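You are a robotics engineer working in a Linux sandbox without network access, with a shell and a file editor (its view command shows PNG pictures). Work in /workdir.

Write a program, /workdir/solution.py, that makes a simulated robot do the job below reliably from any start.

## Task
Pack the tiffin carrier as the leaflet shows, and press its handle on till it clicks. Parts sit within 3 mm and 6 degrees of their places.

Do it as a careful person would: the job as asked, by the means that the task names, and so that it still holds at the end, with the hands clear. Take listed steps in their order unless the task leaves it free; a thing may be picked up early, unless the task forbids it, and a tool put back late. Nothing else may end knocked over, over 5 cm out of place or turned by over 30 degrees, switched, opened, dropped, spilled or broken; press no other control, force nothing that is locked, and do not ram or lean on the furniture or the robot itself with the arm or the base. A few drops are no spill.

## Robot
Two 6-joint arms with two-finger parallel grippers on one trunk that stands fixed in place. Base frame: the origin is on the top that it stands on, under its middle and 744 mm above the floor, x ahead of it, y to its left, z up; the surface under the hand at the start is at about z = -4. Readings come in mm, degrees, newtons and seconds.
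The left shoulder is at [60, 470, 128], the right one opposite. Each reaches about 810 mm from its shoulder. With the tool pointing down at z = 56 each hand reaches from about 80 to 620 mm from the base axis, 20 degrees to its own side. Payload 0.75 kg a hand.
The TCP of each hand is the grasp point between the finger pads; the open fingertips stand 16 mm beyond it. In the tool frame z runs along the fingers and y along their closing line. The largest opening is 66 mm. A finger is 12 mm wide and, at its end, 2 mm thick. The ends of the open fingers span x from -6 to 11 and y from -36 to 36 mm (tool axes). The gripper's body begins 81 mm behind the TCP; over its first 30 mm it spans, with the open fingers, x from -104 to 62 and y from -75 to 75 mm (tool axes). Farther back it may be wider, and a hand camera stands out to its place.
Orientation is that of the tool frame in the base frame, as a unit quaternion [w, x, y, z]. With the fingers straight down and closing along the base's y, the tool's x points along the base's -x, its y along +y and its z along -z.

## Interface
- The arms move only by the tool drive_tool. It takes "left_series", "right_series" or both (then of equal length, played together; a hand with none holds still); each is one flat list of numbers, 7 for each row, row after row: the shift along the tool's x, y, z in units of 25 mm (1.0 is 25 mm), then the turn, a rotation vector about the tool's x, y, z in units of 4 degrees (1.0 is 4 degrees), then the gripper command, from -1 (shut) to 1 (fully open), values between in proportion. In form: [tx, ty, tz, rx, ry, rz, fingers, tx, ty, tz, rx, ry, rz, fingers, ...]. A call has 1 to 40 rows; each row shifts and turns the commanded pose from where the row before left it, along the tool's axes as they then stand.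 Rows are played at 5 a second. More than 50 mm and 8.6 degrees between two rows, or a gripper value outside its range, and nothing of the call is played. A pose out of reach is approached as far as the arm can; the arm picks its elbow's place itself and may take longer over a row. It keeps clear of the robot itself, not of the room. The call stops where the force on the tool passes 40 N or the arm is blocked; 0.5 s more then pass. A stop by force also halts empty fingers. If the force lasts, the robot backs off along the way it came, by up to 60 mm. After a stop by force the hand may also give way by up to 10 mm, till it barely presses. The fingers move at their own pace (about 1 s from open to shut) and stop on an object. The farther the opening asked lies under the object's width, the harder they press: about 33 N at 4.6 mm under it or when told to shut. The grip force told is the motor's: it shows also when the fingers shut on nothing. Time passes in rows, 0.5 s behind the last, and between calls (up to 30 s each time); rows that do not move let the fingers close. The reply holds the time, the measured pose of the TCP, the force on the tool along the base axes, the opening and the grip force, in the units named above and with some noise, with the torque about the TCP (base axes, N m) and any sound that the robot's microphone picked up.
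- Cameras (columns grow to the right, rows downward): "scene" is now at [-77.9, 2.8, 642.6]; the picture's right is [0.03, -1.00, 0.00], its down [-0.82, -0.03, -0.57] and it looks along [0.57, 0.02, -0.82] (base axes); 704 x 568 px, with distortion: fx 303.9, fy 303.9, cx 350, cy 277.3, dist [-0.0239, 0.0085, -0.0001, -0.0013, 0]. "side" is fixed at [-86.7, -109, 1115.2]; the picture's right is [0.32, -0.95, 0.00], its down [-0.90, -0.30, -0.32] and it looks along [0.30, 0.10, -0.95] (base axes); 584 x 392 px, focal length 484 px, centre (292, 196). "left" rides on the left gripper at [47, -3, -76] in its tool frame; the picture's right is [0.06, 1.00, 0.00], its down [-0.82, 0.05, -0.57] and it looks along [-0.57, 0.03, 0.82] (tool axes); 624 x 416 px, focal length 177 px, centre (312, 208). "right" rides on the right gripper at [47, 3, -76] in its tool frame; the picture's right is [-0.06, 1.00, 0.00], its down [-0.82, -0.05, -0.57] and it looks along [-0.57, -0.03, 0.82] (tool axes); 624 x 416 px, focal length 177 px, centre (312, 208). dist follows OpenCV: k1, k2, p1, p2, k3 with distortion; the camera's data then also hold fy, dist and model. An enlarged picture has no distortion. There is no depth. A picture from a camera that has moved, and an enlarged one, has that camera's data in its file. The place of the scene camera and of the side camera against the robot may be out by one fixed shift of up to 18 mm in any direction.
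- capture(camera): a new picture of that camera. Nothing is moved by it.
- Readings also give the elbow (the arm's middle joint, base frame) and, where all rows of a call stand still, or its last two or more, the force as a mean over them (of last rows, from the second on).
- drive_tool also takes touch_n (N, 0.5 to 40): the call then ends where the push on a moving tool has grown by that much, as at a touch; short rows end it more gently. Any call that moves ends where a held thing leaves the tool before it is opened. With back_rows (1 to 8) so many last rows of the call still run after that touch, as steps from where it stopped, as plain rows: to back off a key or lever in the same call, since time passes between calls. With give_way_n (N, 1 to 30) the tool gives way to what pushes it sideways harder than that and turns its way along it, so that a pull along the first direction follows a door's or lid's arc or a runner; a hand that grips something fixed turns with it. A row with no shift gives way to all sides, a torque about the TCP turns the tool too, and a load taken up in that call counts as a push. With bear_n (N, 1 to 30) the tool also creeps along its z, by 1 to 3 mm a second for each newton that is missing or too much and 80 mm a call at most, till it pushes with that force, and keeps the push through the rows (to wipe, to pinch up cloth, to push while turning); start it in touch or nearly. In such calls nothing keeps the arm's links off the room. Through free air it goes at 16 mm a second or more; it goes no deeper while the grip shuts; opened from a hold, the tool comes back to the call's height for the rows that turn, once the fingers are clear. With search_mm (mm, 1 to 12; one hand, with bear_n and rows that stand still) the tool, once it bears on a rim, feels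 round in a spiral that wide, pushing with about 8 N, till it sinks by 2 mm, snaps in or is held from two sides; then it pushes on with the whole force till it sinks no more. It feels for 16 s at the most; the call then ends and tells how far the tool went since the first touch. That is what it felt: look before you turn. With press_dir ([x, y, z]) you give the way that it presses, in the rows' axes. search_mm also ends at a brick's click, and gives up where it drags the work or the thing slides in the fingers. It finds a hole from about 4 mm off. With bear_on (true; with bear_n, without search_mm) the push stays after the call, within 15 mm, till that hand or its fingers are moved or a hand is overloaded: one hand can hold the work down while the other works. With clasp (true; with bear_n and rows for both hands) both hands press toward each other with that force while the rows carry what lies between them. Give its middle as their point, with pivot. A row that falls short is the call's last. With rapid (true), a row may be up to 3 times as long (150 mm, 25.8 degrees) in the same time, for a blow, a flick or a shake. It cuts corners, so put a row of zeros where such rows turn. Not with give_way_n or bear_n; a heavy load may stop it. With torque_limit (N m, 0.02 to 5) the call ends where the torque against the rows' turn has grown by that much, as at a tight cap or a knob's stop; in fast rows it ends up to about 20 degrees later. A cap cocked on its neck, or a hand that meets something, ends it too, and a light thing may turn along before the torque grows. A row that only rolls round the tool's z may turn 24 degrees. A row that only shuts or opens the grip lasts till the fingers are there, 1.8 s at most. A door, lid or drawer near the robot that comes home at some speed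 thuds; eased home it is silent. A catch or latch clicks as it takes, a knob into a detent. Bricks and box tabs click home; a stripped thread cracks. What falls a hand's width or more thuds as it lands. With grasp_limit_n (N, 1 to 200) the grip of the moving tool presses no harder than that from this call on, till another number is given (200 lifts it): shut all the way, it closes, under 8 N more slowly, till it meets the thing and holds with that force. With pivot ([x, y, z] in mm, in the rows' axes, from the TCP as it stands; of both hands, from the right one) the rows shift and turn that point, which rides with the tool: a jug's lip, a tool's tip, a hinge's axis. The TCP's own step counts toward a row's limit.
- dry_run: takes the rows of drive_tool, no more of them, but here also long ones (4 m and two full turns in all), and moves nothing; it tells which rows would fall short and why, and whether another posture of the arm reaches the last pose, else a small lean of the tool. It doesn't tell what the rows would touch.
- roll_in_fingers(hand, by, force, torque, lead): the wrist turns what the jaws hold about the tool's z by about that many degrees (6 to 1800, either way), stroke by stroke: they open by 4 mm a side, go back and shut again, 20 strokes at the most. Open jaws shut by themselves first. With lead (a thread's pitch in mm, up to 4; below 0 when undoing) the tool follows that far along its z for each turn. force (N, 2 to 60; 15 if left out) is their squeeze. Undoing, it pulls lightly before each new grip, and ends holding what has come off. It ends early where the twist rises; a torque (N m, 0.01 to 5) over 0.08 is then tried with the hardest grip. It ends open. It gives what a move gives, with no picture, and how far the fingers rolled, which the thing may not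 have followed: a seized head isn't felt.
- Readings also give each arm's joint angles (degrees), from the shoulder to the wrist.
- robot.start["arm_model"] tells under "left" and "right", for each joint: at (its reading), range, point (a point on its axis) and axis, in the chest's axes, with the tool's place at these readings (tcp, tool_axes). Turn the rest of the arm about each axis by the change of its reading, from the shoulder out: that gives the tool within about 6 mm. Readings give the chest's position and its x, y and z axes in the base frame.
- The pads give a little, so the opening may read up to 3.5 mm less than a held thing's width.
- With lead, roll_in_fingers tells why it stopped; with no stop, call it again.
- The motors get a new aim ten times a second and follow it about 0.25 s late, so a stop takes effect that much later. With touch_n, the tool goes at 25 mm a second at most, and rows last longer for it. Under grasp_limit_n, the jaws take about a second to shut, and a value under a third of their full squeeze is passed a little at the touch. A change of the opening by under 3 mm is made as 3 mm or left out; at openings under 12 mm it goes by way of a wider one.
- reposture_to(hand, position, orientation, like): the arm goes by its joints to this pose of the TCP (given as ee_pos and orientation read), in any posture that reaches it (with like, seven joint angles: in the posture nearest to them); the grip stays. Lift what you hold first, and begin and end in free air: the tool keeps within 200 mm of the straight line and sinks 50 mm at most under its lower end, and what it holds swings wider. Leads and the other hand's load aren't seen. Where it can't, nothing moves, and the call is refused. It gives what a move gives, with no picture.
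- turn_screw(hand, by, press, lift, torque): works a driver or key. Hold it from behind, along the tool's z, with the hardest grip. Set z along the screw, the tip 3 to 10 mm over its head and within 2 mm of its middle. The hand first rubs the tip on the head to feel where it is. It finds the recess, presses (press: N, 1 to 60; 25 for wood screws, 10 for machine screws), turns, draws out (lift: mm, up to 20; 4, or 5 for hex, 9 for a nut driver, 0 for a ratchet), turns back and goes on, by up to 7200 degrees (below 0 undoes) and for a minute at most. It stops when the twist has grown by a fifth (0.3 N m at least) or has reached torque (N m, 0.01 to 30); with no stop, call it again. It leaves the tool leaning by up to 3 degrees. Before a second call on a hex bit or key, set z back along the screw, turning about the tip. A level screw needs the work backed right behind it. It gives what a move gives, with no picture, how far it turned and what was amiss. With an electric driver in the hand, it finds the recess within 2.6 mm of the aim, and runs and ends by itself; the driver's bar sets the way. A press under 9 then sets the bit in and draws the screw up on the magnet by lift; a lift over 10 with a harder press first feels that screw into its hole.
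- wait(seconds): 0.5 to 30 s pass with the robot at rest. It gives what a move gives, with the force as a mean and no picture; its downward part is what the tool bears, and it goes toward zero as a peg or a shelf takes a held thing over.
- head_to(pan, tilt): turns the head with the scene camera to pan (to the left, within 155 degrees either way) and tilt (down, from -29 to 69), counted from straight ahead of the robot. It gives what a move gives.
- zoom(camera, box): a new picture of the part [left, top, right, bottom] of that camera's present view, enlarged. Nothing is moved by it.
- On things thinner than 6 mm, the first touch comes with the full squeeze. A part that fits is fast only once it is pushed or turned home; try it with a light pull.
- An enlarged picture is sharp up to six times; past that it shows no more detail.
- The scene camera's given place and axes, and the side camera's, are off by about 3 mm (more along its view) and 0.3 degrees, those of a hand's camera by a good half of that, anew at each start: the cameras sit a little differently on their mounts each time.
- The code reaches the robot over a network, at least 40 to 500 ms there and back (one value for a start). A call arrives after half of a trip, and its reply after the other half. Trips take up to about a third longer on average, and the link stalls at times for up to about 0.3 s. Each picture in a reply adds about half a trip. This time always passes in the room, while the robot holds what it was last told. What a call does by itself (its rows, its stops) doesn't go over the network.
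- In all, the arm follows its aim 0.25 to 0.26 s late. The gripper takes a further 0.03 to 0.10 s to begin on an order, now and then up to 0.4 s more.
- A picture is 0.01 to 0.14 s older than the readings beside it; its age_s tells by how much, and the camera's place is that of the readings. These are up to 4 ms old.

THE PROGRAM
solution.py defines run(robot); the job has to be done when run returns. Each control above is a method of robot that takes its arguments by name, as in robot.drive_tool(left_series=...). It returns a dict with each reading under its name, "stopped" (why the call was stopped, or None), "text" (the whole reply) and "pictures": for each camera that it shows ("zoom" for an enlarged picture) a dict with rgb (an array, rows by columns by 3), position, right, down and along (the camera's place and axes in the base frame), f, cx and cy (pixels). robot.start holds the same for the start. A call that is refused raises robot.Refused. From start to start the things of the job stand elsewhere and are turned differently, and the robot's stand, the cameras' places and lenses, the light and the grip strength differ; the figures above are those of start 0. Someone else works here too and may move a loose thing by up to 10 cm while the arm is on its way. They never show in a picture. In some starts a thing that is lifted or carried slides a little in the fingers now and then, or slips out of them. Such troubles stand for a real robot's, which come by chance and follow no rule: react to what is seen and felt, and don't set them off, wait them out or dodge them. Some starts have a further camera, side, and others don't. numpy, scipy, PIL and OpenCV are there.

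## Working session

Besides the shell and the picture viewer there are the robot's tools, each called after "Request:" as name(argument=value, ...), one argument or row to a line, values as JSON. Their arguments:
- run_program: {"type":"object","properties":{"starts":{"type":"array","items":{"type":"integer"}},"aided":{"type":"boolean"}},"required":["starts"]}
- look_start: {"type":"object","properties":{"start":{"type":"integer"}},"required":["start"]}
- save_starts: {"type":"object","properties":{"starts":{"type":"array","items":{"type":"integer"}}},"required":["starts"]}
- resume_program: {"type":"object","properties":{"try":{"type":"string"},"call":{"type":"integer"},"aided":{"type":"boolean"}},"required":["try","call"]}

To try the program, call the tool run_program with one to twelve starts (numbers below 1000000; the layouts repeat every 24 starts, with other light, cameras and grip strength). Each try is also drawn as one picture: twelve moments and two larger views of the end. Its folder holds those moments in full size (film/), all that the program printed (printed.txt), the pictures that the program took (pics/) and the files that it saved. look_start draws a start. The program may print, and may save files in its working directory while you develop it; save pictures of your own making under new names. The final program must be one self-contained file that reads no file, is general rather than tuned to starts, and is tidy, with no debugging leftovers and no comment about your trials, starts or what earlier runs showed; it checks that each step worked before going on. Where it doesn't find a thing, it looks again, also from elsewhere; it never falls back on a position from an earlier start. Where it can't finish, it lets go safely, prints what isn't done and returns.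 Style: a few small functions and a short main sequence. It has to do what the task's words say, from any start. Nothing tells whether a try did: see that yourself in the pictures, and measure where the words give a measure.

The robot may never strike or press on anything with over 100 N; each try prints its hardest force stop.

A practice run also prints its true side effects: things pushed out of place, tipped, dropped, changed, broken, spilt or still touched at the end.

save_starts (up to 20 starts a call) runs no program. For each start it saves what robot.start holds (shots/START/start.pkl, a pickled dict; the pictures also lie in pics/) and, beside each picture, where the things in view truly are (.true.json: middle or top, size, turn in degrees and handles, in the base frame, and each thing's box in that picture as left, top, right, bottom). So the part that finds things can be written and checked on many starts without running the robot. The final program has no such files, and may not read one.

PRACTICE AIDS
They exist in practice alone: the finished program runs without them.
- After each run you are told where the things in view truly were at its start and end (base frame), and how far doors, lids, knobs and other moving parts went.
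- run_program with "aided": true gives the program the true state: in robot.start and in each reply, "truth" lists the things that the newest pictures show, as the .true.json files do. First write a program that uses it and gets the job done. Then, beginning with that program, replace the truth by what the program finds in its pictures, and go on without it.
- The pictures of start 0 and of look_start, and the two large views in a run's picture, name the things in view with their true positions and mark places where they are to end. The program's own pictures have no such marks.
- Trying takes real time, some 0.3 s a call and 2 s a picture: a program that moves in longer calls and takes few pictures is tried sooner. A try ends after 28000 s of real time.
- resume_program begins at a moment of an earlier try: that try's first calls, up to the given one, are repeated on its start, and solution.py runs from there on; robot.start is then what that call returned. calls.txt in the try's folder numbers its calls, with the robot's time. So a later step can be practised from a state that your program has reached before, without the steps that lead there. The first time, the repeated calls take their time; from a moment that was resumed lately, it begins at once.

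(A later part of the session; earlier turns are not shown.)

View /workdir/runs/022_start53/film.png

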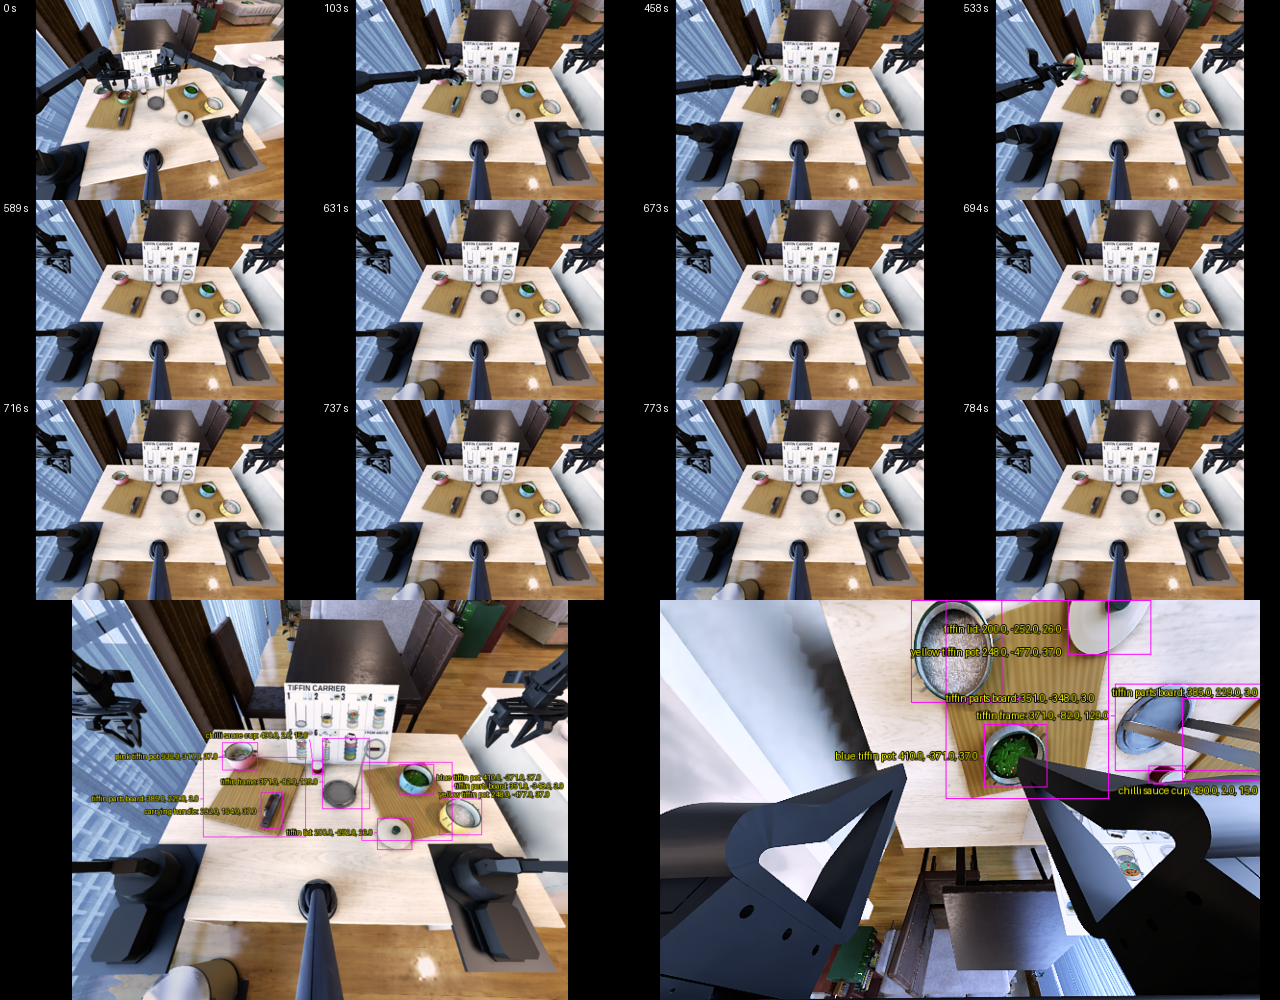

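```bash
cd /workdir && wc -l src/*.py && cat src/geo.py src/parts.py
```

```text
  169 src/arm.py
   73 src/arm0.py
  121 src/det.py
   74 src/devlog.py
   91 src/geo.py
  369 src/job.py
  131 src/parts.py
  101 src/plan.py
  242 src/vis.py
   16 src/x0.py
 1387 total
from contextlib import suppress
from copy import copy
from functools import lru_cache
from itertools import product

import cv2
import numpy as np
from scipy import ndimage
from scipy.optimize import least_squares
from scipy.spatial import ConvexHull
from scipy.spatial.transform import Rotation

X, Y, Z = np.eye(3)
SIDES = (-1, 1)


class Trouble(Exception):
    """A step did not work out."""


# ---------------------------------------------------------------- poses (4 x 4; mm and degrees)

def shift(x=0.0, y=0.0, z=0.0):
    pose = np.eye(4)
    pose[:3, 3] = x, y, z
    return pose


def turn(vector):
    pose = np.eye(4)
    pose[:3, :3] = cv2.Rodrigues(np.radians(np.asarray(vector, float)))[0]
    return pose


def nudge(twist):
    return shift(*twist[:3]) @ turn(twist[3:])


def leaning(point, heading, lean):
    """A tool pose whose fingers point down and, by lean, toward heading."""
    return shift(*point) @ turn(heading * Z) @ turn((180 - lean) * Y)


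def inv(pose):
    return np.linalg.inv(pose)


def norm(vectors):
    return np.linalg.norm(vectors, axis=-1)


def unit(vectors):
    return vectors / (norm(vectors)[..., None] + 1e-12)


def apply(pose, points):
    return np.asarray(points, float) @ pose[:3, :3].T + pose[:3, 3]


def rotvec(pose):
    return Rotation.from_matrix(pose[:3, :3]).as_rotvec(degrees=True)


def bearing(vector):
    return np.degrees(np.arctan2(vector[1], vector[0]))


def tilt(pose):
    return np.degrees(np.arccos(np.clip(pose[2, 2], -1, 1)))


def wrap(angle, period=360):
    return (angle + period / 2) % period - period / 2


def about(point, vector):
    """A turn about a point."""
    return shift(*point) @ turn(vector) @ shift(*-point)


def levelling(pose):
    """The turn about a pose's origin that sets it upright."""
    return about(pose[:3, 3], tilt(pose) * unit(np.cross(pose[:3, 2], Z)))


def line(a, b):
    """Poses on the straight way from just after a up to b."""
    step = inv(a) @ b
    twist = np.r_[step[:3, 3], rotvec(step)]
    count = int(max(norm(twist[:3]) / 12, norm(twist[3:]) / 4)) + 1
    return [a @ nudge(twist * (i + 1) / count) for i in range(count)]
from vis import *


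# ---------------------------------------------------------------- the carrier's parts

LUG = [(9.45, -8.4), (12.7, -8.4), (12.7, -20.9), (12, -20.9), (9.45, -15.2)]
POT = [Bead(53.55, 1.86, 1.35), Drum(54.97, (-48.8, -2.7), rims=[0], count=90), Drum(48.5, (-56.4, -48.8), rims=[0])]
LUGS = [Hull([(i * x, j * y, z) for x in (54.6, 68) for y, z in LUG], 2.2) for i in SIDES for j in SIDES]
WELL = [Drum(radius, (-45.5, -35.5), rims=[1], count=50) for radius in (22.4, 25.6)]
FOOT = [Drum(65.83, (0, 5.1), count=100), Drum(54.8, (5.1, 11.85), count=100), Drum(51.85, (5.1, 11.85), rims=[1], count=100)]
TIP = Hull([(i * x, j * y, z) for i in SIDES for j in SIDES for x, y, z in ((1.4, 6.1, 243), (1.4, 6.1, 259.6), (0, 4.8, 261.1))], 1.5)
UPRIGHTS = [moved(shape, shift(59.45 * i)) for i in SIDES for shape in (block((-1.4, 1.4), (-7.95, 7.95), (5.1, 243), 4), TIP)]
LID = [Drum(55.2, (6.9, 10.15), count=90), Drum(48.4, (0, 6.9), rims=[0]), Drum(12.3, (18.5, 35.5), count=40)]
CUP = [Drum(22, (27, 33.4)), Drum(21.1, (0.8, 27), rims=[0])]
GRIP = shift(z=48) @ turn(90 * Y)
HANDLE = [block((-70, 70), (-13.05, 13.05), (0, 7.9)), Drum(8.87, (-27.9, 27.9), GRIP, rims=[]), Drum(7, (-29.9, 29.9), GRIP, count=12),
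          *[block((57.3 * i, 61.6 * i), (-6.7, 6.7), (7.4, 7.9), 1.5) for i in SIDES],
          *[Drum(2.9, (8, 36), shift(44.95 * i), rims=[], count=40) for i in SIDES]]
PANELS = [block((-1, 0), (y, y + 100), (z, z + 134.5), 6) for y in (-200, -100, 0, 100) for z in (9, 143.5)]
TIPS, BOARD, HOVER = 261, 10, 26


class Thing:
    """Something on the table.

    It is first sought by its plain shapes, in each of its attitudes, and by its paint (the drum that has it, hue, spread
    of hue, least saturation, most brightness); the details then tell how it is turned.
    """

    def __init__(self, name, plain, details=(), attitudes=([np.eye(4)],), paint=None, tilts=0.4, wobble=3):
        self.name, self.plain, self.details, self.attitudes, self.tilts = name, list(plain), list(details), attitudes, tilts
        self.paint, self.wobble, self.contents, self.pose = paint, [wobble] * 3, [], None

    @property
    def shapes(self):
        return self.plain + self.details + self.contents

    @property
    def body(self):
        return self.shapes, self.pose


class Part(Thing):
    """A thing to be packed.

    It looks the same at each of its turns. The fingers come open by opening, and it is width thick between them. It goes
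    into base, to the height seat, and is looked at from each of the heights stops on its way down.
    """

    def __init__(self, name, plain, details, attitudes, paint, *, turns, grasps, opening, width, base, seat, stops, play=1.5, squeeze=200, tilts=5, wobble=3):
        super().__init__(name, plain, details, attitudes, paint, tilts, wobble)
        self.turns, self.grasps, self.opening, self.width = [turn(angle * Z) for angle in turns], grasps, opening, width
        self.base, self.seat, self.stops, self.play, self.squeeze, self.home = base, seat, stops, play, squeeze, None

    def over_base(self):
        return norm((self.pose - self.base.pose)[:2, 3]) < 40

    def height(self):
        """How far it is above its seat."""
        return (inv(self.base.pose) @ self.pose)[2, 3] - self.seat

    def misfit(self):
        """The more of how far (mm) it is off the axis of its base and how far (degrees) it is turned from its place."""
        pose = inv(self.base.pose) @ self.pose
        keyed = len(self.turns) == 2 and pose[2, 3] < TIPS + 50
        return max(norm(pose[:2, 3]), min(norm(rotvec(pose @ spin)) for spin in self.turns) if keyed else tilt(pose))

    def seated(self):
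        return self.misfit() < 2.8 and abs(self.height()) < 2.5

    def aim(self, arm, grasp, height=None):
        """The tool's pose that holds it at a height over its base, or else hovering just short of it.

        Well above the tips, its turn is free; there it is turned to spare an arm that is near the end of its reach.
        """
        if height is None:
            return arm.drawn_in(self.aim(arm, grasp, self.stops[0] + HOVER), 15)
        place = self.base.pose @ shift(z=height)
        tool = place @ grasp
        leeway = max(0, height - TIPS - 30) / 3 * np.clip((55 - arm.joints(tool)[2]) / 20, 0, 1)
        askew = wrap(bearing(tool[:3, 3] - arm.shoulder) - bearing(tool[:3, 2]))
        return place @ turn(np.clip(askew, -leeway, leeway) * Z) @ grasp

    def way_up(self, arm, tool):
        """The poses by which the tool lifts it: out of its base, or else to the level, unless it lay on its side."""
        if not self.over_base():
            return [shift(z=85) @ (levelling(self.pose) if tilt(self.pose) < 30 else np.eye(4)) @ tool]
        now = self.seat + self.height()
        grasp = inv(self.base.pose @ shift(z=now)) @ tool
        return [self.aim(arm, grasp, height) for height in self.stops[1::-1] if height > now] + [self.aim(arm, grasp)]

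    def landed(self):
        """Where it comes to rest straight below."""
        return shift(z=-self.height() if self.over_base() else (self.home - self.pose)[2, 3]) @ self.pose


def either_way(grasps):
    return [grasp @ turn(roll * Z) for grasp in grasps for roll in (0, 180)]


PRESSES = either_way([leaning((0, 0, 56), 0, lean) @ shift(-7, 0, -14) for lean in (25, 35, 45)])


def pot(colour, paint, frame, tier):
    """A pot is pinched by its wall, at a slant that takes the hand down between the uprights."""
    seat = 62 + 50 * tier
    grasps = [turn(side * angle * Z) @ leaning((53.5, side * behind, -1), -90 * side, lean) @ turn(roll * Z)
              for side, angle, lean in product(SIDES, (36, 42, 48, 52), (36, 42, 48, 54)) for roll, behind in ((0, 1.5), (180, 5))]
    stops = [TIPS + 64, TIPS + 30, *np.linspace(TIPS - 10, seat + 14, max(2, 4 - tier))]
    return Part(colour + " pot", POT, LUGS, [[shift(z=BOARD + 55)]], (POT[1], *paint), turns=(0, 180), grasps=grasps,
                opening=40, width=4, base=frame, seat=seat, stops=stops)


def packing_list(frame):
    """The parts in the leaflet's order."""
    paints = dict(yellow=(50, 18, 0.3, 999), green=(110, 30, 0.2, 999), blue=(212, 35, 0.1, 999), pink=(4, 18, 0.25, 999))
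    yellow, green, blue, pink = [pot(colour, paints[colour], frame, tier) for tier, colour in enumerate(paints)]
    pink.details += WELL
    cup = Part("sauce cup", CUP, [], [[shift(z=BOARD - 2)]], (Drum(21, (0, 24)), 4, 25, 0.6, 140), turns=range(0, 360, 15),
               grasps=[leaning((0, 0, 28), 0, lean) @ shift(-1, 0, -10) for lean in (0, 10, 20, 30)],
               opening=64, width=42, base=pink, seat=-45.5, stops=[15, -24], play=1, squeeze=12, tilts=0.3, wobble=0.5)
    lid = Part("lid", LID, [], [[shift(z=BOARD - 2)]], (Drum(5, (24, 35)), 135, 70, 0.1, 120), turns=range(0, 360, 10),
               grasps=[leaning((0, 0, 33), 0, lean) @ shift(-1, 0, -6) for lean in (20, 30, 40, 50)],
               opening=50, width=25, base=frame, seat=205, stops=[TIPS + 15, 222], play=1.2)
    stands = [shift(z=BOARD - 2) @ turn(angle * Z) for angle in range(0, 180, 6)]
    lies = [shift(z=16) @ turn(angle * Z) @ turn(92 * X) for angle in range(0, 360, 6)]
    grasps = [shift(z=48) @ turn(roll * X) @ leaning((0, 0, 0), 0, lean) @ shift(-1, 0, -2 if abs(roll) < 80 else -10.5)
              for roll in (-95, -85, *range(-45, 46, 15), 85, 95) for lean in (0, 15, 30, 45)]
    handle = Part("handle", HANDLE, [], [stands, lies], (HANDLE[1], 15, 30, 0.3, 100), turns=(0, 180), grasps=either_way(grasps),
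                  opening=38, width=17, base=frame, seat=245.5, stops=[TIPS + 6], play=0.8)
    return [yellow, green, blue, cup, pink, lid, handle]
```

```bash
cd /workdir && cat src/job.py
```

```text
from det import *
from plan import *


# ---------------------------------------------------------------- the robot and what it knows of the table

SEEN, STILL_SEEN = 0.42, 0.33
ON_TABLE, NEARBY = (2, 2, 0.001, 0.001, 0.001, 0.7), (2, 2, 2, 1, 1, 1)
MAST = [Drum(45, (0, 600), count=24)], shift(-10)
ARM_BASE = [Drum(75, (0, 170), count=40), block((-100, 100), (-100, 100), (0, 20), 6)]


class Cell:
    def __init__(self, robot):
        self.robot, self.scene = robot, Camera(robot, "scene")
        self.arms = [Arm(robot, side) for side in ("left", "right")]
        for arm, other in zip(self.arms, self.arms[::-1]):
            arm.camera, arm.other = Camera(robot, arm.side, arm), other
        self.frame = Thing("frame", FOOT, UPRIGHTS)
        self.leaflet = Thing("leaflet", PANELS, attitudes=[[turn(angle * Z) @ turn(27 * Y) for angle in range(-20, 21, 2)]], tilts=3)
        self.parts = packing_list(self.frame)
        self.loose = [self.frame, self.leaflet, *self.parts]

    @property
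    def table(self):
        return 0.0 if self.frame.pose is None else self.frame.pose[2, 3]

    def bodies(self, *without):
        """All that is known to stand or hang over the table, but for the things and arms named."""
        things = [thing.body for thing in self.loose if thing.pose is not None and thing not in without]
        arms = [body for arm in self.arms if arm not in without for body in arm.bodies()]
        return things + arms

    def stow(self, part):
        """Counts a packed part as one with its base from now on."""
        self.loose.remove(part)
        part.base.contents += [moved(shape, inv(part.base.pose) @ part.pose, mute=True) for shape in part.plain + part.details]
        for arm in self.arms:
            arm.sounds = ""

    def latched(self, part):
        return part is self.parts[-1] and any(word in arm.sounds for arm in self.arms for word in ("click", "snap"))

    def planner(self, arm, part=None):
        fixed = [MAST] + [(ARM_BASE, shift(*each.shoulder[:2])) for each in self.arms]
        floor = min(self.table + BOARD, cloud([part.body])[:, 2].min() if part else np.inf)
        return Planner(arm, fixed + self.bodies(arm, part), floor)

    def travel(self, arm, pose):
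        """Takes a hand to a pose by a way that is clear of everything."""
        risk, path = self.planner(arm, arm.load).route(arm.angles, pose, max(arm.opening, arm.fingers), arm.load, arm.hold)
        log('travel', arm.side, pose[:3, 3], 'risk', risk, arm.angles, arm.joints(pose))  # dev
        if risk >= 1:
            raise Trouble(f"the {arm.side} arm has no clear way")
        arm.follow(path, 30 if arm.load else 42)

    def park(self, arm):
        pose = leaning((330, 470 * arm.sign, 300), 0, 0)
        if norm((pose - arm.pose)[:3, 3]) > 40:
            self.travel(arm, pose)

    def turn_head(self, pan):
        self.robot.head_to(pan=pan, tilt=55)
        self.scene.note(self.robot.capture(camera="scene"))

    def inspect(self, thing, camera, guess):
        """Looks closely whether the thing stands at the guess."""
        known = guess is thing.pose
        inside = known and thing in self.parts and thing.over_base()
        view, others = camera.look(cloud([(thing.shapes, guess)]), 30), self.bodies(thing)
        fit = Fit(thing.shapes, guess, [view], ON_TABLE, others, 3) if known and thing is self.frame else None
        if not fit or fit.support < SEEN:
            fit and show('still?', thing, fit)  # dev
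            fit = recognise(thing, [guess], [view], others, 90)
        colour = 1 if inside or not thing.paint else painted(thing, fit.pose, view)
        show('inspect', thing, fit, colour)  # dev
        if fit.support > SEEN and colour > 0.35:
            thing.pose = fit.pose
            return True

    def seek(self, thing, camera, views, closely):
        """Looks for a thing where it last stood, then all over the views."""
        if thing.pose is not None:
            scores = [] if closely else [score for view in views for score, _ in sweep(view, thing, [thing.pose], 4)]
            if max(scores, default=0) > 0.2 or self.inspect(thing, camera, thing.pose):
                return True
        tiles = np.array(list(product(range(130, 600, 140), range(-630, 631, 140), [self.table])))
        taken = self.bodies(thing, self.leaflet, *self.arms)
        for attitudes in thing.attitudes:
            found = [item for view in views for item in sweep(view, thing, [shift(*tile) @ attitude for tile in tiles[view.shows(tiles, -40)] for attitude in attitudes], 72)]
            found = [(score, pose) for score, pose in found if all(norm((pose - place)[:2, 3]) > 45 for _, place in taken)]
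            if any(self.inspect(thing, camera, guess) for guess in best_places(found, 3, 25)):
                return True

    def survey(self, *wanted):
        """Notes where things stand now; for those wanted, it also looks from elsewhere."""
        missing = [thing for thing in self.loose if all(thing is not arm.load for arm in self.arms)]
        for camera, pan in [(self.scene, 0), (self.scene, 25), (self.scene, -25), *[(arm.camera, 0) for arm in self.arms]]:
            if pan:
                self.turn_head(pan)
            views = camera.overview()
            missing = [thing for thing in missing if not self.seek(thing, camera, views, thing in wanted) and thing in wanted]
            if pan:
                self.turn_head(0)
            if not missing:
                return
        raise Trouble(f"the {missing[0].name} is not to be seen")

    def sight(self, arm, thing, within):
        """Learns from the hand's camera where the hand truly is against a thing that has been found."""
        view, others = arm.camera.look(cloud([thing.body]), 30), self.bodies(thing)
        guesses = acquire(thing, thing.pose, view, others) if within > 10 else [thing.pose]
        fit = best_fit(Fit(thing.shapes, guess, [view], (15, 15, 15, *thing.wobble), others, 7) for guess in guesses)
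        if thing is self.frame and within < 10:
            views = [arm.camera.look(cloud([(shapes, fit.pose)]), 10) for shapes in (UPRIGHTS[1::2], FOOT)]
            fit = Fit(thing.shapes, fit.pose, views, (15, 15, 15, *thing.wobble), others, 4)
        true = thing.pose @ inv(fit.pose) @ arm.pose
        show('sight', thing, fit, (true - arm.pose)[:3, 3], rotvec(inv(arm.pose) @ true))  # dev
        if fit.support < SEEN or norm((true - arm.pose)[:3, 3]) > within:
            raise Trouble(f"the {thing.name} is not where it was")
        arm.mend(true)

    def watch(self, arm):
        """Sets a free hand where its camera looks along the frame's uprights, as a second eye."""
        heading = wrap(bearing(self.frame.pose[:2, 0]) - 90, 180) - 65 * arm.sign
        arm.fingers = 66
        self.travel(arm, shift(*self.frame.pose[:3, 3]) @ turn(heading * Z) @ leaning((-175, 0, 385), 0, 37))
        self.sight(arm, self.frame, 40)

    def track(self, arm, part, afresh=False):
        """Measures the part that an arm is placing, and the base that it is going into."""
        base = part.base
        camera = arm.other.camera if base is self.frame else arm.camera
        near, whole = camera.look(cloud([part.body]), 35 if afresh else 20), camera.look(cloud([base.body]), 10)
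        fit = Fit(part.shapes, part.pose, [near], (5, 5, 5, *part.wobble), self.bodies(part), 4)
        if afresh or fit.support < SEEN:
            other = recognise(part, acquire(part, part.pose, near, self.bodies(part)), [near], self.bodies(part), 30)
            log('  wide', fit.support, other.support, (other.pose - fit.pose)[:3, 3])  # dev
            fit = other if other.support > fit.support + 0.02 else fit
        show('track', part, fit)  # dev
        if fit.support < STILL_SEEN or camera is arm.camera and norm((fit.pose - part.pose)[:3, 3]) > 10:
            raise Trouble(f"the {part.name} is not seen over the {base.name}")
        part.pose = fit.pose
        fit = Fit(base.shapes, base.pose, [near, whole], ON_TABLE if base is self.frame else NEARBY, self.bodies(base), 4)
        show(' base', base, fit, (fit.pose - base.pose)[:3, 3], rotvec(fit.pose @ inv(base.pose)))  # dev
        if fit.support < STILL_SEEN:
            raise Trouble(f"the {base.name} is not where it was")
        base.pose = fit.pose
        if part.play < 1:
            self.cross_check(part, near.eye)
        log('  misfit', (inv(base.pose) @ part.pose)[:3, 3], min((rotvec(inv(base.pose) @ part.pose @ spin) for spin in part.turns), key=norm))  # dev

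    def cross_check(self, part, eye):
        """Sets a part's distance from the eye that has measured it right by the scene camera, which looks across."""
        view, place = self.scene.look(cloud([part.body]), 40), part.pose[:3, 3]
        fits = [Fit(thing.shapes, thing.pose, [view], (2, 2, 2, 1, 0.3, 1), self.bodies(thing), 3) for thing in (part, part.base)]
        gap = fits[0].pose[:3, 3] - apply(fits[1].pose @ inv(part.base.pose), place)
        ray, across = unit(place - eye), unit(np.cross(place - view.eye, Z))
        show(' cross', part, fits[0], gap, ray * (gap @ across) / (ray @ across))  # dev
        show(' cross', part.base, fits[1], apply(fits[1].pose @ inv(part.base.pose), place) - place)  # dev
        if min(fit.support for fit in fits) > STILL_SEEN:
            part.pose = shift(*ray * (gap @ across) / (ray @ across)) @ part.pose


# ---------------------------------------------------------------- the steps of the job

def get_ready(cell):
    """Draws both hands back from over the table, finds the frame and learns from it where the hands truly are."""
    for arm in cell.arms:
        arm.move(shift(z=30) @ arm.drawn_in(arm.pose, 60), 25, tries=1)
        cell.park(arm)
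    cell.turn_head(0)
    cell.survey(cell.frame)
    for arm in cell.arms:
        cell.watch(arm)
        cell.park(arm)


def approach(cell, arm, part, grasp):
    """Brings the open hand before a part, finding its way by its own camera."""
    arm.fingers = part.opening
    cell.travel(arm, part.pose @ grasp @ BACK)
    cell.sight(arm, part, 30)
    arm.move(part.pose @ grasp @ shift(z=-30))
    cell.sight(arm, part, 8)


def check_hold(arm):
    arm.load.pose = arm.pose @ arm.hold
    if not arm.holds():
        raise Trouble(f"the {arm.load.name} is not between the fingers")


def lift(arm):
    for pose in arm.load.way_up(arm, arm.pose):
        arm.move(pose, 12, within=5)
    check_hold(arm)


def pick(arm, part, grasp):
    arm.move(part.pose @ grasp, 8, within=1.2)
    arm.load, arm.hold = part, inv(arm.pose) @ part.pose
    arm.grip(0, grasp_limit_n=part.squeeze)
    check_hold(arm)
    lift(arm)


def let_go(arm):
    opening, arm.load, arm.hold = min(66, arm.load.width + 12), None, None
    arm.grip(opening)
    arm.move(arm.pose @ BACK, 10, tries=1)


def measure(cell, arm, afresh=False):
    """Sees how the held part lies in the fingers and over its base."""
    check_hold(arm)
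    cell.track(arm, arm.load, afresh)
    log('  inhand', (inv(arm.load.pose) @ arm.pose)[:3, 3], (arm.load.pose - arm.pose @ arm.hold)[:3, 3], rotvec(arm.load.pose @ inv(arm.pose @ arm.hold)))  # dev
    arm.hold = inv(arm.pose) @ arm.load.pose


def lower(cell, arm, part, spin):
    """Brings the part over its base and down into it, setting it right by the pictures at each stop."""
    def aim(height=None):
        return part.aim(arm, spin @ inv(arm.hold), height)

    def line_up(height):
        for attempt in range(6):
            if cell.planner(arm, part).straight([aim(z) for z in (*part.stops, part.seat) if z <= height], part.width) >= 1:
                raise Trouble(f"the {part.name} has turned too far in the fingers")
            arm.move(aim(height), 10, within=0.6 * part.play)
            measure(cell, arm)
            if part.misfit() < part.play * (1 + attempt / 8):
                return
        raise Trouble(f"the {part.name} does not come into line")

    cell.travel(arm, aim())
    if part.base is not cell.frame:
        check_hold(arm)
        cell.sight(arm, part.base, 30)
    measure(cell, arm, afresh=part.base is cell.frame)
    for height in part.stops[:-1]:
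        line_up(height)
    for _ in range(3):
        line_up(part.stops[-1])
        for _ in range(3):
            arm.push(aim(part.seat - 3))
            measure(cell, arm)
            if not 1.5 < part.height() < 8:
                break
        arm.ease()
        if part.height() < 2.5:
            if part.misfit() > max(part.play, 1.3):
                line_up(part.seat + 1)
            return
    raise Trouble(f"the {part.name} does not go down")


def pack(cell, part):
    """Puts one part into its place and sees that it sits there."""
    if cell.latched(part):
        return
    cell.survey(part, part.base)
    arms = sorted(cell.arms, key=lambda arm: -arm.sign * part.pose[1, 3])
    arm, grasp, spin = choose_hand([cell.planner(arm, part) for arm in arms], part)
    if part.base is cell.frame:
        cell.watch(arm.other)
    approach(cell, arm, part, grasp)
    if part.over_base():
        cell.track(arm, part)
        if part.seated():
            return
        cell.sight(arm, part, 30)
    else:
        part.home = part.pose
    pick(arm, part, grasp)
    if part.base is cell.frame:
        cell.sight(arm.other, cell.frame, 8)
    lower(cell, arm, part, spin)
    let_go(arm)
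    cell.track(arm, part)
    if not part.seated():
        raise Trouble(f"the {part.name} does not sit in its place")


def press_home(cell, handle):
    """Presses on the handle's grip, which lies in the gap between the fingertips, harder and harder till it clicks."""
    if cell.latched(handle):
        return
    cell.survey(handle, cell.frame)
    options = [(arm, spin @ touch) for arm in cell.arms for spin in handle.turns for touch in PRESSES]
    arm, touch = min(options, key=lambda option: cell.planner(option[0], handle).straight([handle.pose @ option[1] @ BACK, handle.pose @ option[1]], handle.opening))
    log('===== press', arm.side, 180 - tilt(touch))  # dev
    approach(cell, arm, handle, touch)
    arm.grip(7, grasp_limit_n=200)
    arm.move(handle.pose @ shift(z=8) @ touch, 8, within=1)
    for _ in range(18):
        height = (inv(handle.pose) @ arm.pose @ inv(touch))[2, 3]
        arm.push(handle.pose @ shift(z=max(-22, height - 6)) @ touch)
        if cell.latched(handle):
            break
    arm.ease()
    arm.move(handle.pose @ shift(z=30) @ touch, tries=1)
    if not cell.latched(handle):
        raise Trouble("the handle has not clicked")


def put_back(cell, arm):
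    """Sets a held part down where it came from, or else straight below."""
    part = arm.load
    arm.ease()
    arm.grip(0)
    if not cell.latched(part):
        with suppress(Trouble):
            check_hold(arm)
            if part.over_base():
                lift(arm)
            cell.survey()
            cell.travel(arm, shift(z=85) @ part.home @ inv(arm.hold))
        with suppress(Trouble):
            check_hold(arm)
            arm.move(part.landed() @ inv(arm.hold), 8, tries=2)
    part.pose = part.landed()
    let_go(arm)


def back_off(cell):
    """Gets the hands empty and out of the way."""
    for arm in cell.arms:
        with suppress(Trouble, cell.robot.Refused):
            if arm.load:
                put_back(cell, arm)
            elif cell.planner(arm).risk([arm.angles]) > 0.3:
                arm.ease()
                arm.move(arm.pose @ shift(z=-50), tries=1)
    for arm in cell.arms:
        with suppress(Trouble, cell.robot.Refused):
            cell.park(arm)


def persist(step, cell, *things):
    """Does a step, beginning it anew where something goes wrong; tells whether it worked."""
    checkpoint(cell)  # dev
    for _ in range(8):
        try:
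            step(cell, *things)
            return True
        except (Trouble, cell.robot.Refused) as trouble:
            print(f"Setback: {trouble}")
            log('TROUBLE', trouble)  # dev
        finally:
            back_off(cell)
    return False


def run(robot):
    robot = Counting(robot)  # dev
    cell = Cell(robot)
    handle = cell.parts[-1]
    if not persist(get_ready, cell):
        return print("Not done: nothing is packed.")
    for number, part in enumerate(cell.parts):
        if not persist(pack, cell, part):
            return print("Not done: still to be packed are the " + ", ".join(left.name for left in cell.parts[number:]) + ".")
        if part is not handle:
            cell.stow(part)
    if not persist(press_home, cell, handle):
        return print("Not done: all is packed, but the handle has not clicked.")
    print("The tiffin carrier is packed, and its handle has clicked.")
```

```bash
cd /workdir && cat src/arm.py src/plan.py
```

```text
from parts import *


# ---------------------------------------------------------------- an arm

UPPER_ARM, ELBOW_SET, FOREARM, WRIST = 305.9, 11.22, 300.0, 199.7
LOWEST, HIGHEST = np.array([-120, -100, 20, -178, -8, -178]), np.array([120, 72, 172, 178, 122, 178])
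FOREARM_SHAPES = [Drum(32, (-FOREARM, 25), count=16)]


@lru_cache
def hand_shapes(opening):
    sections = [(15, (-4, 9), (0, 3)), (-52, (-26, 30), (4, 25)), (-78, (-18, 22), (4, 25))]
    fingers = [Hull([(x, side * (opening / 2 + y), z) for z, xs, ys in sections for x in xs for y in ys], 8, 2) for side in SIDES]
    boxes = [((-18, 30), 75, (-103, -78)), ((-40, 20), 20, (-140, -88)), ((-112, -40), 22, (-143, -99)), ((30, 62), 10, (-97, -74))]
    return fingers + [block(x, (-y, y), z, 8, 6) for x, y, z in boxes] + [Drum(40, (-225, -135), count=16)]


class Arm:
    """One arm. Its poses are those of the room as the scene camera sees it.

    What its readings lack of that is learnt from pictures: offsets of its joints, and a shift and a skew for the rest.
    """

    def __init__(self, robot, side):
        self.robot, self.side, self.sign = robot, side, 1 if side == "left" else -1
        self.shoulder = np.add(robot.start["chest position"], (60, 470 * self.sign, 0))
        self.offsets, self.shift, self.skew, self.sightings = np.zeros(6), np.eye(4), np.eye(4), []
        self.lead, self.strain, self.fingers, self.load, self.hold, self.sounds = 0, 0, 66, None, None, ""
        self.read(robot.start)

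    def read(self, reply):
        w, x, y, z = reply[self.side + "_orientation"]
        self.reading = shift(*reply[self.side + "_ee_pos"]) @ turn(Rotation.from_quat([x, y, z, w]).as_rotvec(degrees=True))
        self.opening, self.bears = reply[self.side + "_grip_width"], reply[self.side + "_ft_force"][2] > 13
        rounded = np.delete(reply[self.side + "_joint angles"], 2) * [-self.sign, 1, 1, -self.sign, 1, -self.sign]
        self.angles = self.joints(self.shift @ self.reading @ self.skew, rounded) + self.offsets
        self.reply = {k: v for k, v in reply.items() if k != 'pictures'}  # dev
        return reply

    @property
    def pose(self):
        return self.tool(self.angles)

    def mend(self, pose):
        """Takes note that the hand is truly at this pose."""
        def misses(x):
            found = [x / [12, 12, 12, 0.7, 0.7, 1, 2, 2, 2]]
            for angles, seen in self.sightings:
                tool = shift(*x[:3]) @ self.links(angles + x[3:])[1]
                found += [(seen - tool)[:3, 3] / 3, rotvec(inv(tool) @ seen) / 0.7]
            return np.concatenate(found)

        self.sightings.append((self.angles - self.offsets, pose))
        self.offsets = least_squares(misses, np.zeros(9), loss="soft_l1", f_scale=2).x[3:]
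        self.angles = self.sightings[-1][0] + self.offsets
        tool = self.links(self.angles)[1]
        self.shift = shift(*(pose - tool)[:3, 3])
        self.skew = inv(self.shift @ tool) @ pose
        log('  mend', self.side, self.offsets, self.shift[:3, 3], rotvec(self.skew))  # dev

    def links(self, q):
        """The end of the forearm and the tool, as they would read at these joint angles."""
        elbow = shift(*self.shoulder) @ turn(q[0] * Z) @ turn((q[1] + ELBOW_SET) * Y) @ shift(z=UPPER_ARM)
        forearm = elbow @ turn((q[2] - ELBOW_SET) * Y) @ shift(z=FOREARM)
        return forearm, forearm @ turn(q[3] * Z) @ turn(q[4] * Y) @ turn(q[5] * Z) @ shift(z=WRIST)

    def tool(self, q):
        return self.shift @ self.links(q)[1] @ self.skew

    def joints(self, pose, near=None):
        """The joint angles for a pose: those nearest to near, else those with the wrist bent forward."""
        pose = inv(self.shift) @ pose @ inv(self.skew)
        wrist = pose[:3, 3] - WRIST * pose[:3, 2] - self.shoulder
        reach = norm(wrist)
        bend = np.arccos(np.clip((reach**2 - UPPER_ARM**2 - FOREARM**2) / (2 * UPPER_ARM * FOREARM), -1, 1))
        lean = np.arccos(wrist[2] / reach) - np.arctan2(FOREARM * np.sin(bend), UPPER_ARM + FOREARM * np.cos(bend))
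        lean, bend = np.degrees([lean, bend])
        rest = turn(-(lean + bend) * Y) @ turn(-bearing(wrist) * Z) @ pose
        q = np.array([bearing(wrist), lean - ELBOW_SET, bend + ELBOW_SET, bearing(rest[:2, 2]), tilt(rest), bearing(rest[2, :2] * [-1, 1])])
        if near is None:
            return q
        return near + min(wrap(q - near), wrap(q * [1, 1, 1, 1, -1, 1] + [0, 0, 0, 180, 0, 180] - near), key=norm)

    def trace(self, poses, start):
        """The joint angles along a row of poses."""
        path = [start]
        for pose in poses:
            path.append(self.joints(pose, path[-1]))

    def bodies(self, q=None, opening=None):
        forearm, tool = self.links(self.angles if q is None else q)
        return [(hand_shapes(round(opening or self.opening)), self.shift @ tool @ self.skew), (FOREARM_SHAPES, self.shift @ forearm)]

    def drawn_in(self, pose, by):
        """A pose shifted on the level toward the shoulder."""
        return shift(*by * unit((self.shoulder - pose[:3, 3])[:2])) @ pose

    def friction(self, q):
        """By how many degrees each joint's command has to lead before the joint moves."""
        reach = norm((self.links(q)[1][:3, 3] - self.shoulder)[:2])
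        return np.array([0.1, 0.3 + reach / 640, 0.42, 0.15, 0.22, 0.1])

    def drive(self, commands, **options):
        """Moves the motors' aim as from each of these sets of joint angles to the next."""
        tools = [self.links(q - self.offsets)[1] for q in commands]
        steps = [inv(a) @ b for a, b in zip(tools, tools[1:])]
        rows = [np.r_[step[:3, 3] / 25, rotvec(step) / 4, self.fingers / 33 - 1] for step in steps]
        for first in range(0, len(rows), 40):
            reply = self.read(self.robot.drive_tool(**{self.side + "_series": np.ravel(rows[first:first + 40]).tolist()}, **options))
            [log('  TEXT', l) for l in reply['text'].split('\n') if not l.startswith(('left', 'right', 'time', 'chest', 'head', 'stops so'))]  # dev
            self.sounds += reply["text"].partition("heard:")[2]
            if reply["stopped"]:
                self.lead = self.strain = 0
                raise Trouble(f"the {self.side} arm was stopped: {reply['stopped']}")

    def follow(self, path, speed):
        """Moves along a path of joint angles at up to speed (mm a row), easing in and out."""
        tools = [self.tool(q) for q in path]
        pace = [max(norm((b - a)[:3, 3]) / speed, norm(rotvec(inv(a) @ b)) / 6.5) for a, b in zip(tools, tools[1:])]
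        clock = np.r_[0, np.cumsum(np.maximum(pace, abs(np.diff(path, axis=0)).max(1) / 9) + 1e-6)]
        part = np.linspace(0, 1, int(1.5 * clock[-1]) + 3)
        aims = np.array([np.interp(clock[-1] * part**2 * (3 - 2 * part), clock, joint) for joint in path.T]).T
        commands = [aims[0] + self.lead + self.strain]
        for before, aim in zip(aims, aims[1:]):
            friction = self.friction(aim)
            self.lead = np.clip(self.lead + friction * np.clip(8 * (aim - before), -1, 1), -friction, friction)
            commands.append(aim + self.lead + self.strain)
        before = self.reply  # dev
        self.drive(commands)
        record(self, aims, commands, before)  # dev

    def move(self, pose, speed=15, within=2.0, tries=3):
        """Moves straight to a pose, and makes up for what the soft joints fall short of it; the height counts less."""
        for attempt in range(tries):
            miss = (self.pose - pose)[:3, 3]
            level = abs(miss[2]) < 1 + within or self.bears and miss[2] > 0
            if attempt and level and max(norm(miss[:2]), norm(rotvec(inv(pose) @ self.pose))) < within:
                break
            if attempt and norm(miss) > 20:
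                raise Trouble(f"the {self.side} arm is held back")
            self.follow(self.trace(line(self.pose, shift(z=miss[2] * level) @ pose), self.angles), speed)
            log('   move', self.side, (self.pose - pose)[:3, 3], rotvec(self.pose @ inv(pose)), self.angles - self.joints(pose, self.angles), self.reply[self.side + '_ft_force'])  # dev

    def push(self, pose):
        """Makes for a pose beyond what the tool meets; what is left of the way adds to the strain with which it presses."""
        path = self.trace(line(self.pose, pose), self.angles)
        self.follow(path, 5)
        self.strain = self.strain + path[-1] - self.angles
        log('   push', self.side, (self.pose - pose)[:3, 3], rotvec(self.pose @ inv(pose)), self.strain, self.reply[self.side + '_ft_force'], self.opening)  # dev

    def ease(self):
        """Stops pressing."""
        strain, self.strain = self.strain, 0
        if np.any(strain):
            self.drive(np.linspace(self.angles + strain, self.angles, 7) + self.lead)

    def grip(self, opening, **options):
        self.fingers = opening
        self.drive([self.angles] * 4, **options)

    def holds(self):
        log('  hold', self.opening, self.reply[self.side + '_gripper_force'], self.reply['time_s'])  # dev
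        return max(1.5, self.load.width - 7) < self.opening < self.load.width + 6


def log(*a):  # dev
    with open('log.txt', 'a') as f, np.printoptions(precision=2, suppress=True, linewidth=200): print(*[round(x, 2) if isinstance(x, float) else x for x in a], file=f)  # dev
from arm import *


# ---------------------------------------------------------------- choosing grasps and ways

BACK = shift(z=-70)


class Planner:
    """Weighs an arm's ways by how near they come to the table, to other bodies and to the ends of its joints."""

    def __init__(self, arm, bodies, floor):
        self.arm, self.points, self.floor = arm, cloud(bodies), floor

    def gap(self, shapes, pose):
        local = apply(inv(pose), self.points)
        local = local[np.sum(local**2, 1) < 300**2]
        gaps = [shape.distance(apply(inv(shape.pose), local)).min(initial=99) for shape in shapes]
        return min(gaps), cloud([(shapes, pose)])[:, 2].min() - self.floor + 8

    def risk(self, path, opening=None, load=None, hold=None):
        """Near 0 for a path with room to spare, 1 or more for one that touches something or is out of reach."""
        worst = 0.0 if abs(np.diff(path, axis=0)).max(initial=0) < 40 else 2.0
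        for q in path:
            margins = np.r_[q - LOWEST, HIGHEST - q]
            if worst > 1 or margins.min() < 0:
                return 2.0
            bodies = self.arm.bodies(q, opening) + ([(load.shapes, self.arm.tool(q) @ hold)] if load else [])
            margins = np.append(margins, [self.gap(*body) for body in bodies])
            worst = max(worst, norm(np.exp(-margins / 10)))
        return worst

    def swing(self, a, b, hold):
        """The way from a to b with all joints turning evenly; what is held level at both ends is kept level."""
        path = np.linspace(a, b, int(abs((b - a) * [3, 3, 2, 1, 1, 1]).max() / 8) + 2)
        if hold is None or max(tilt(self.arm.tool(q) @ hold) for q in (a, b)) > 8:
            return path
        tools = [self.arm.tool(q) for q in path[1:]]
        return self.arm.trace([levelling(tool @ hold) @ tool for tool in tools[:-1]] + tools[-1:], a)

    def route(self, start, pose, opening=None, load=None, hold=None):
        """The risk and the path of the best way to a pose: at once, or by a point in the free air on the arm's own side."""
        arm, goal = self.arm, self.arm.joints(pose)
        paths = [self.swing(start, goal, hold)]
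        middle, high = arm.tool(paths[0][len(paths[0]) // 2]), self.floor + TIPS + 110
        places = [(*arm.tool(q)[:2, 3], z) for q in (start, goal) for z in (high - 150, high)]
        places += product((230, 330), (180 * arm.sign, 330 * arm.sign), (high - 120, high))
        vias = [shift(*place - middle[:3, 3]) @ middle for place in places] + [arm.drawn_in(pose, 110)]
        for via in map(arm.joints, vias):
            paths.append(np.vstack([self.swing(start, via, hold), self.swing(via, goal, hold)]))
        best = 9.0, 2.0, None
        for length, path in sorted(((abs(np.diff(p, axis=0) * [3, 3, 2, 1, 1, 1]).max(1).sum(), p) for p in paths), key=lambda item: item[0]):
            if length / 4000 < best[0] and abs(path[-1] - goal).max() < 1:
                risk = self.risk(path[1:], opening, load, hold)
                best = min(best, (risk + length / 4000, risk, path), key=lambda item: item[0])
        return best[1:]

    def straight(self, poses, opening):
        """The risk of going straight from each of the poses to the next."""
        start = self.arm.joints(poses[0])
        if self.risk([start], opening) > 1:
            return 2.0
        path = self.arm.trace([pose for a, b in zip(poses, poses[1:]) for pose in line(a, b)], start)
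        return self.risk(path, opening)


def choose_grasp(planner, part):
    """The least risky way to take a part and to seat it: the risk, the tool in the part's axes, the part's turn in its base."""
    options = []
    for grasp in part.grasps:
        ends = []
        for spin in part.turns:
            way = [part.aim(planner.arm, spin @ grasp, z) for z in (*part.stops[:2], part.seat)]
            ends.append((planner.straight([*way, way[-1] @ BACK], part.width + 10), spin))
        ends = sorted((end for end in ends if end[0] < 1), key=lambda end: end[0])[:2]
        for spin in part.turns if ends else []:
            tool = part.pose @ spin @ grasp
            risk = planner.straight([tool @ BACK, tool, *part.way_up(planner.arm, tool)], part.opening)
            slant = (180 - tilt(grasp)) / 500
            options += [(risk + end + slant, spin @ grasp, last @ inv(spin)) for end, last in ends if risk < 1]
    best = 9.0, None, None
    for risk, grasp, spin in sorted(options, key=lambda option: option[0])[:12]:
        if risk + 0.15 < best[0]:
            start = planner.arm.joints(part.way_up(planner.arm, part.pose @ grasp)[-1])
            carry = planner.route(start, part.aim(planner.arm, spin @ grasp), part.width, part, inv(grasp))[0]
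            if carry < 1 and risk + carry < best[0]:
                best = risk + carry, grasp, spin
    return best


def choose_hand(planners, part):
    """The arm, grasp and turn for a part; a further arm is weighed only where the first has little room."""
    best = 9.0, None, None, None
    for planner in planners:
        if best[0] > 0.9:
            best = min(best, (*choose_grasp(planner, part), planner.arm), key=lambda option: option[0])
    risk, grasp, spin, arm = best
    if grasp is None:
        raise Trouble(f"there is no room to take the {part.name}")
    log('=====', part.name, arm.side, risk, 'lean', 180 - tilt(grasp), grasp[:3, 3], 'up', grasp[2, 0] < 0.01)  # dev
    return arm, grasp, spin
```

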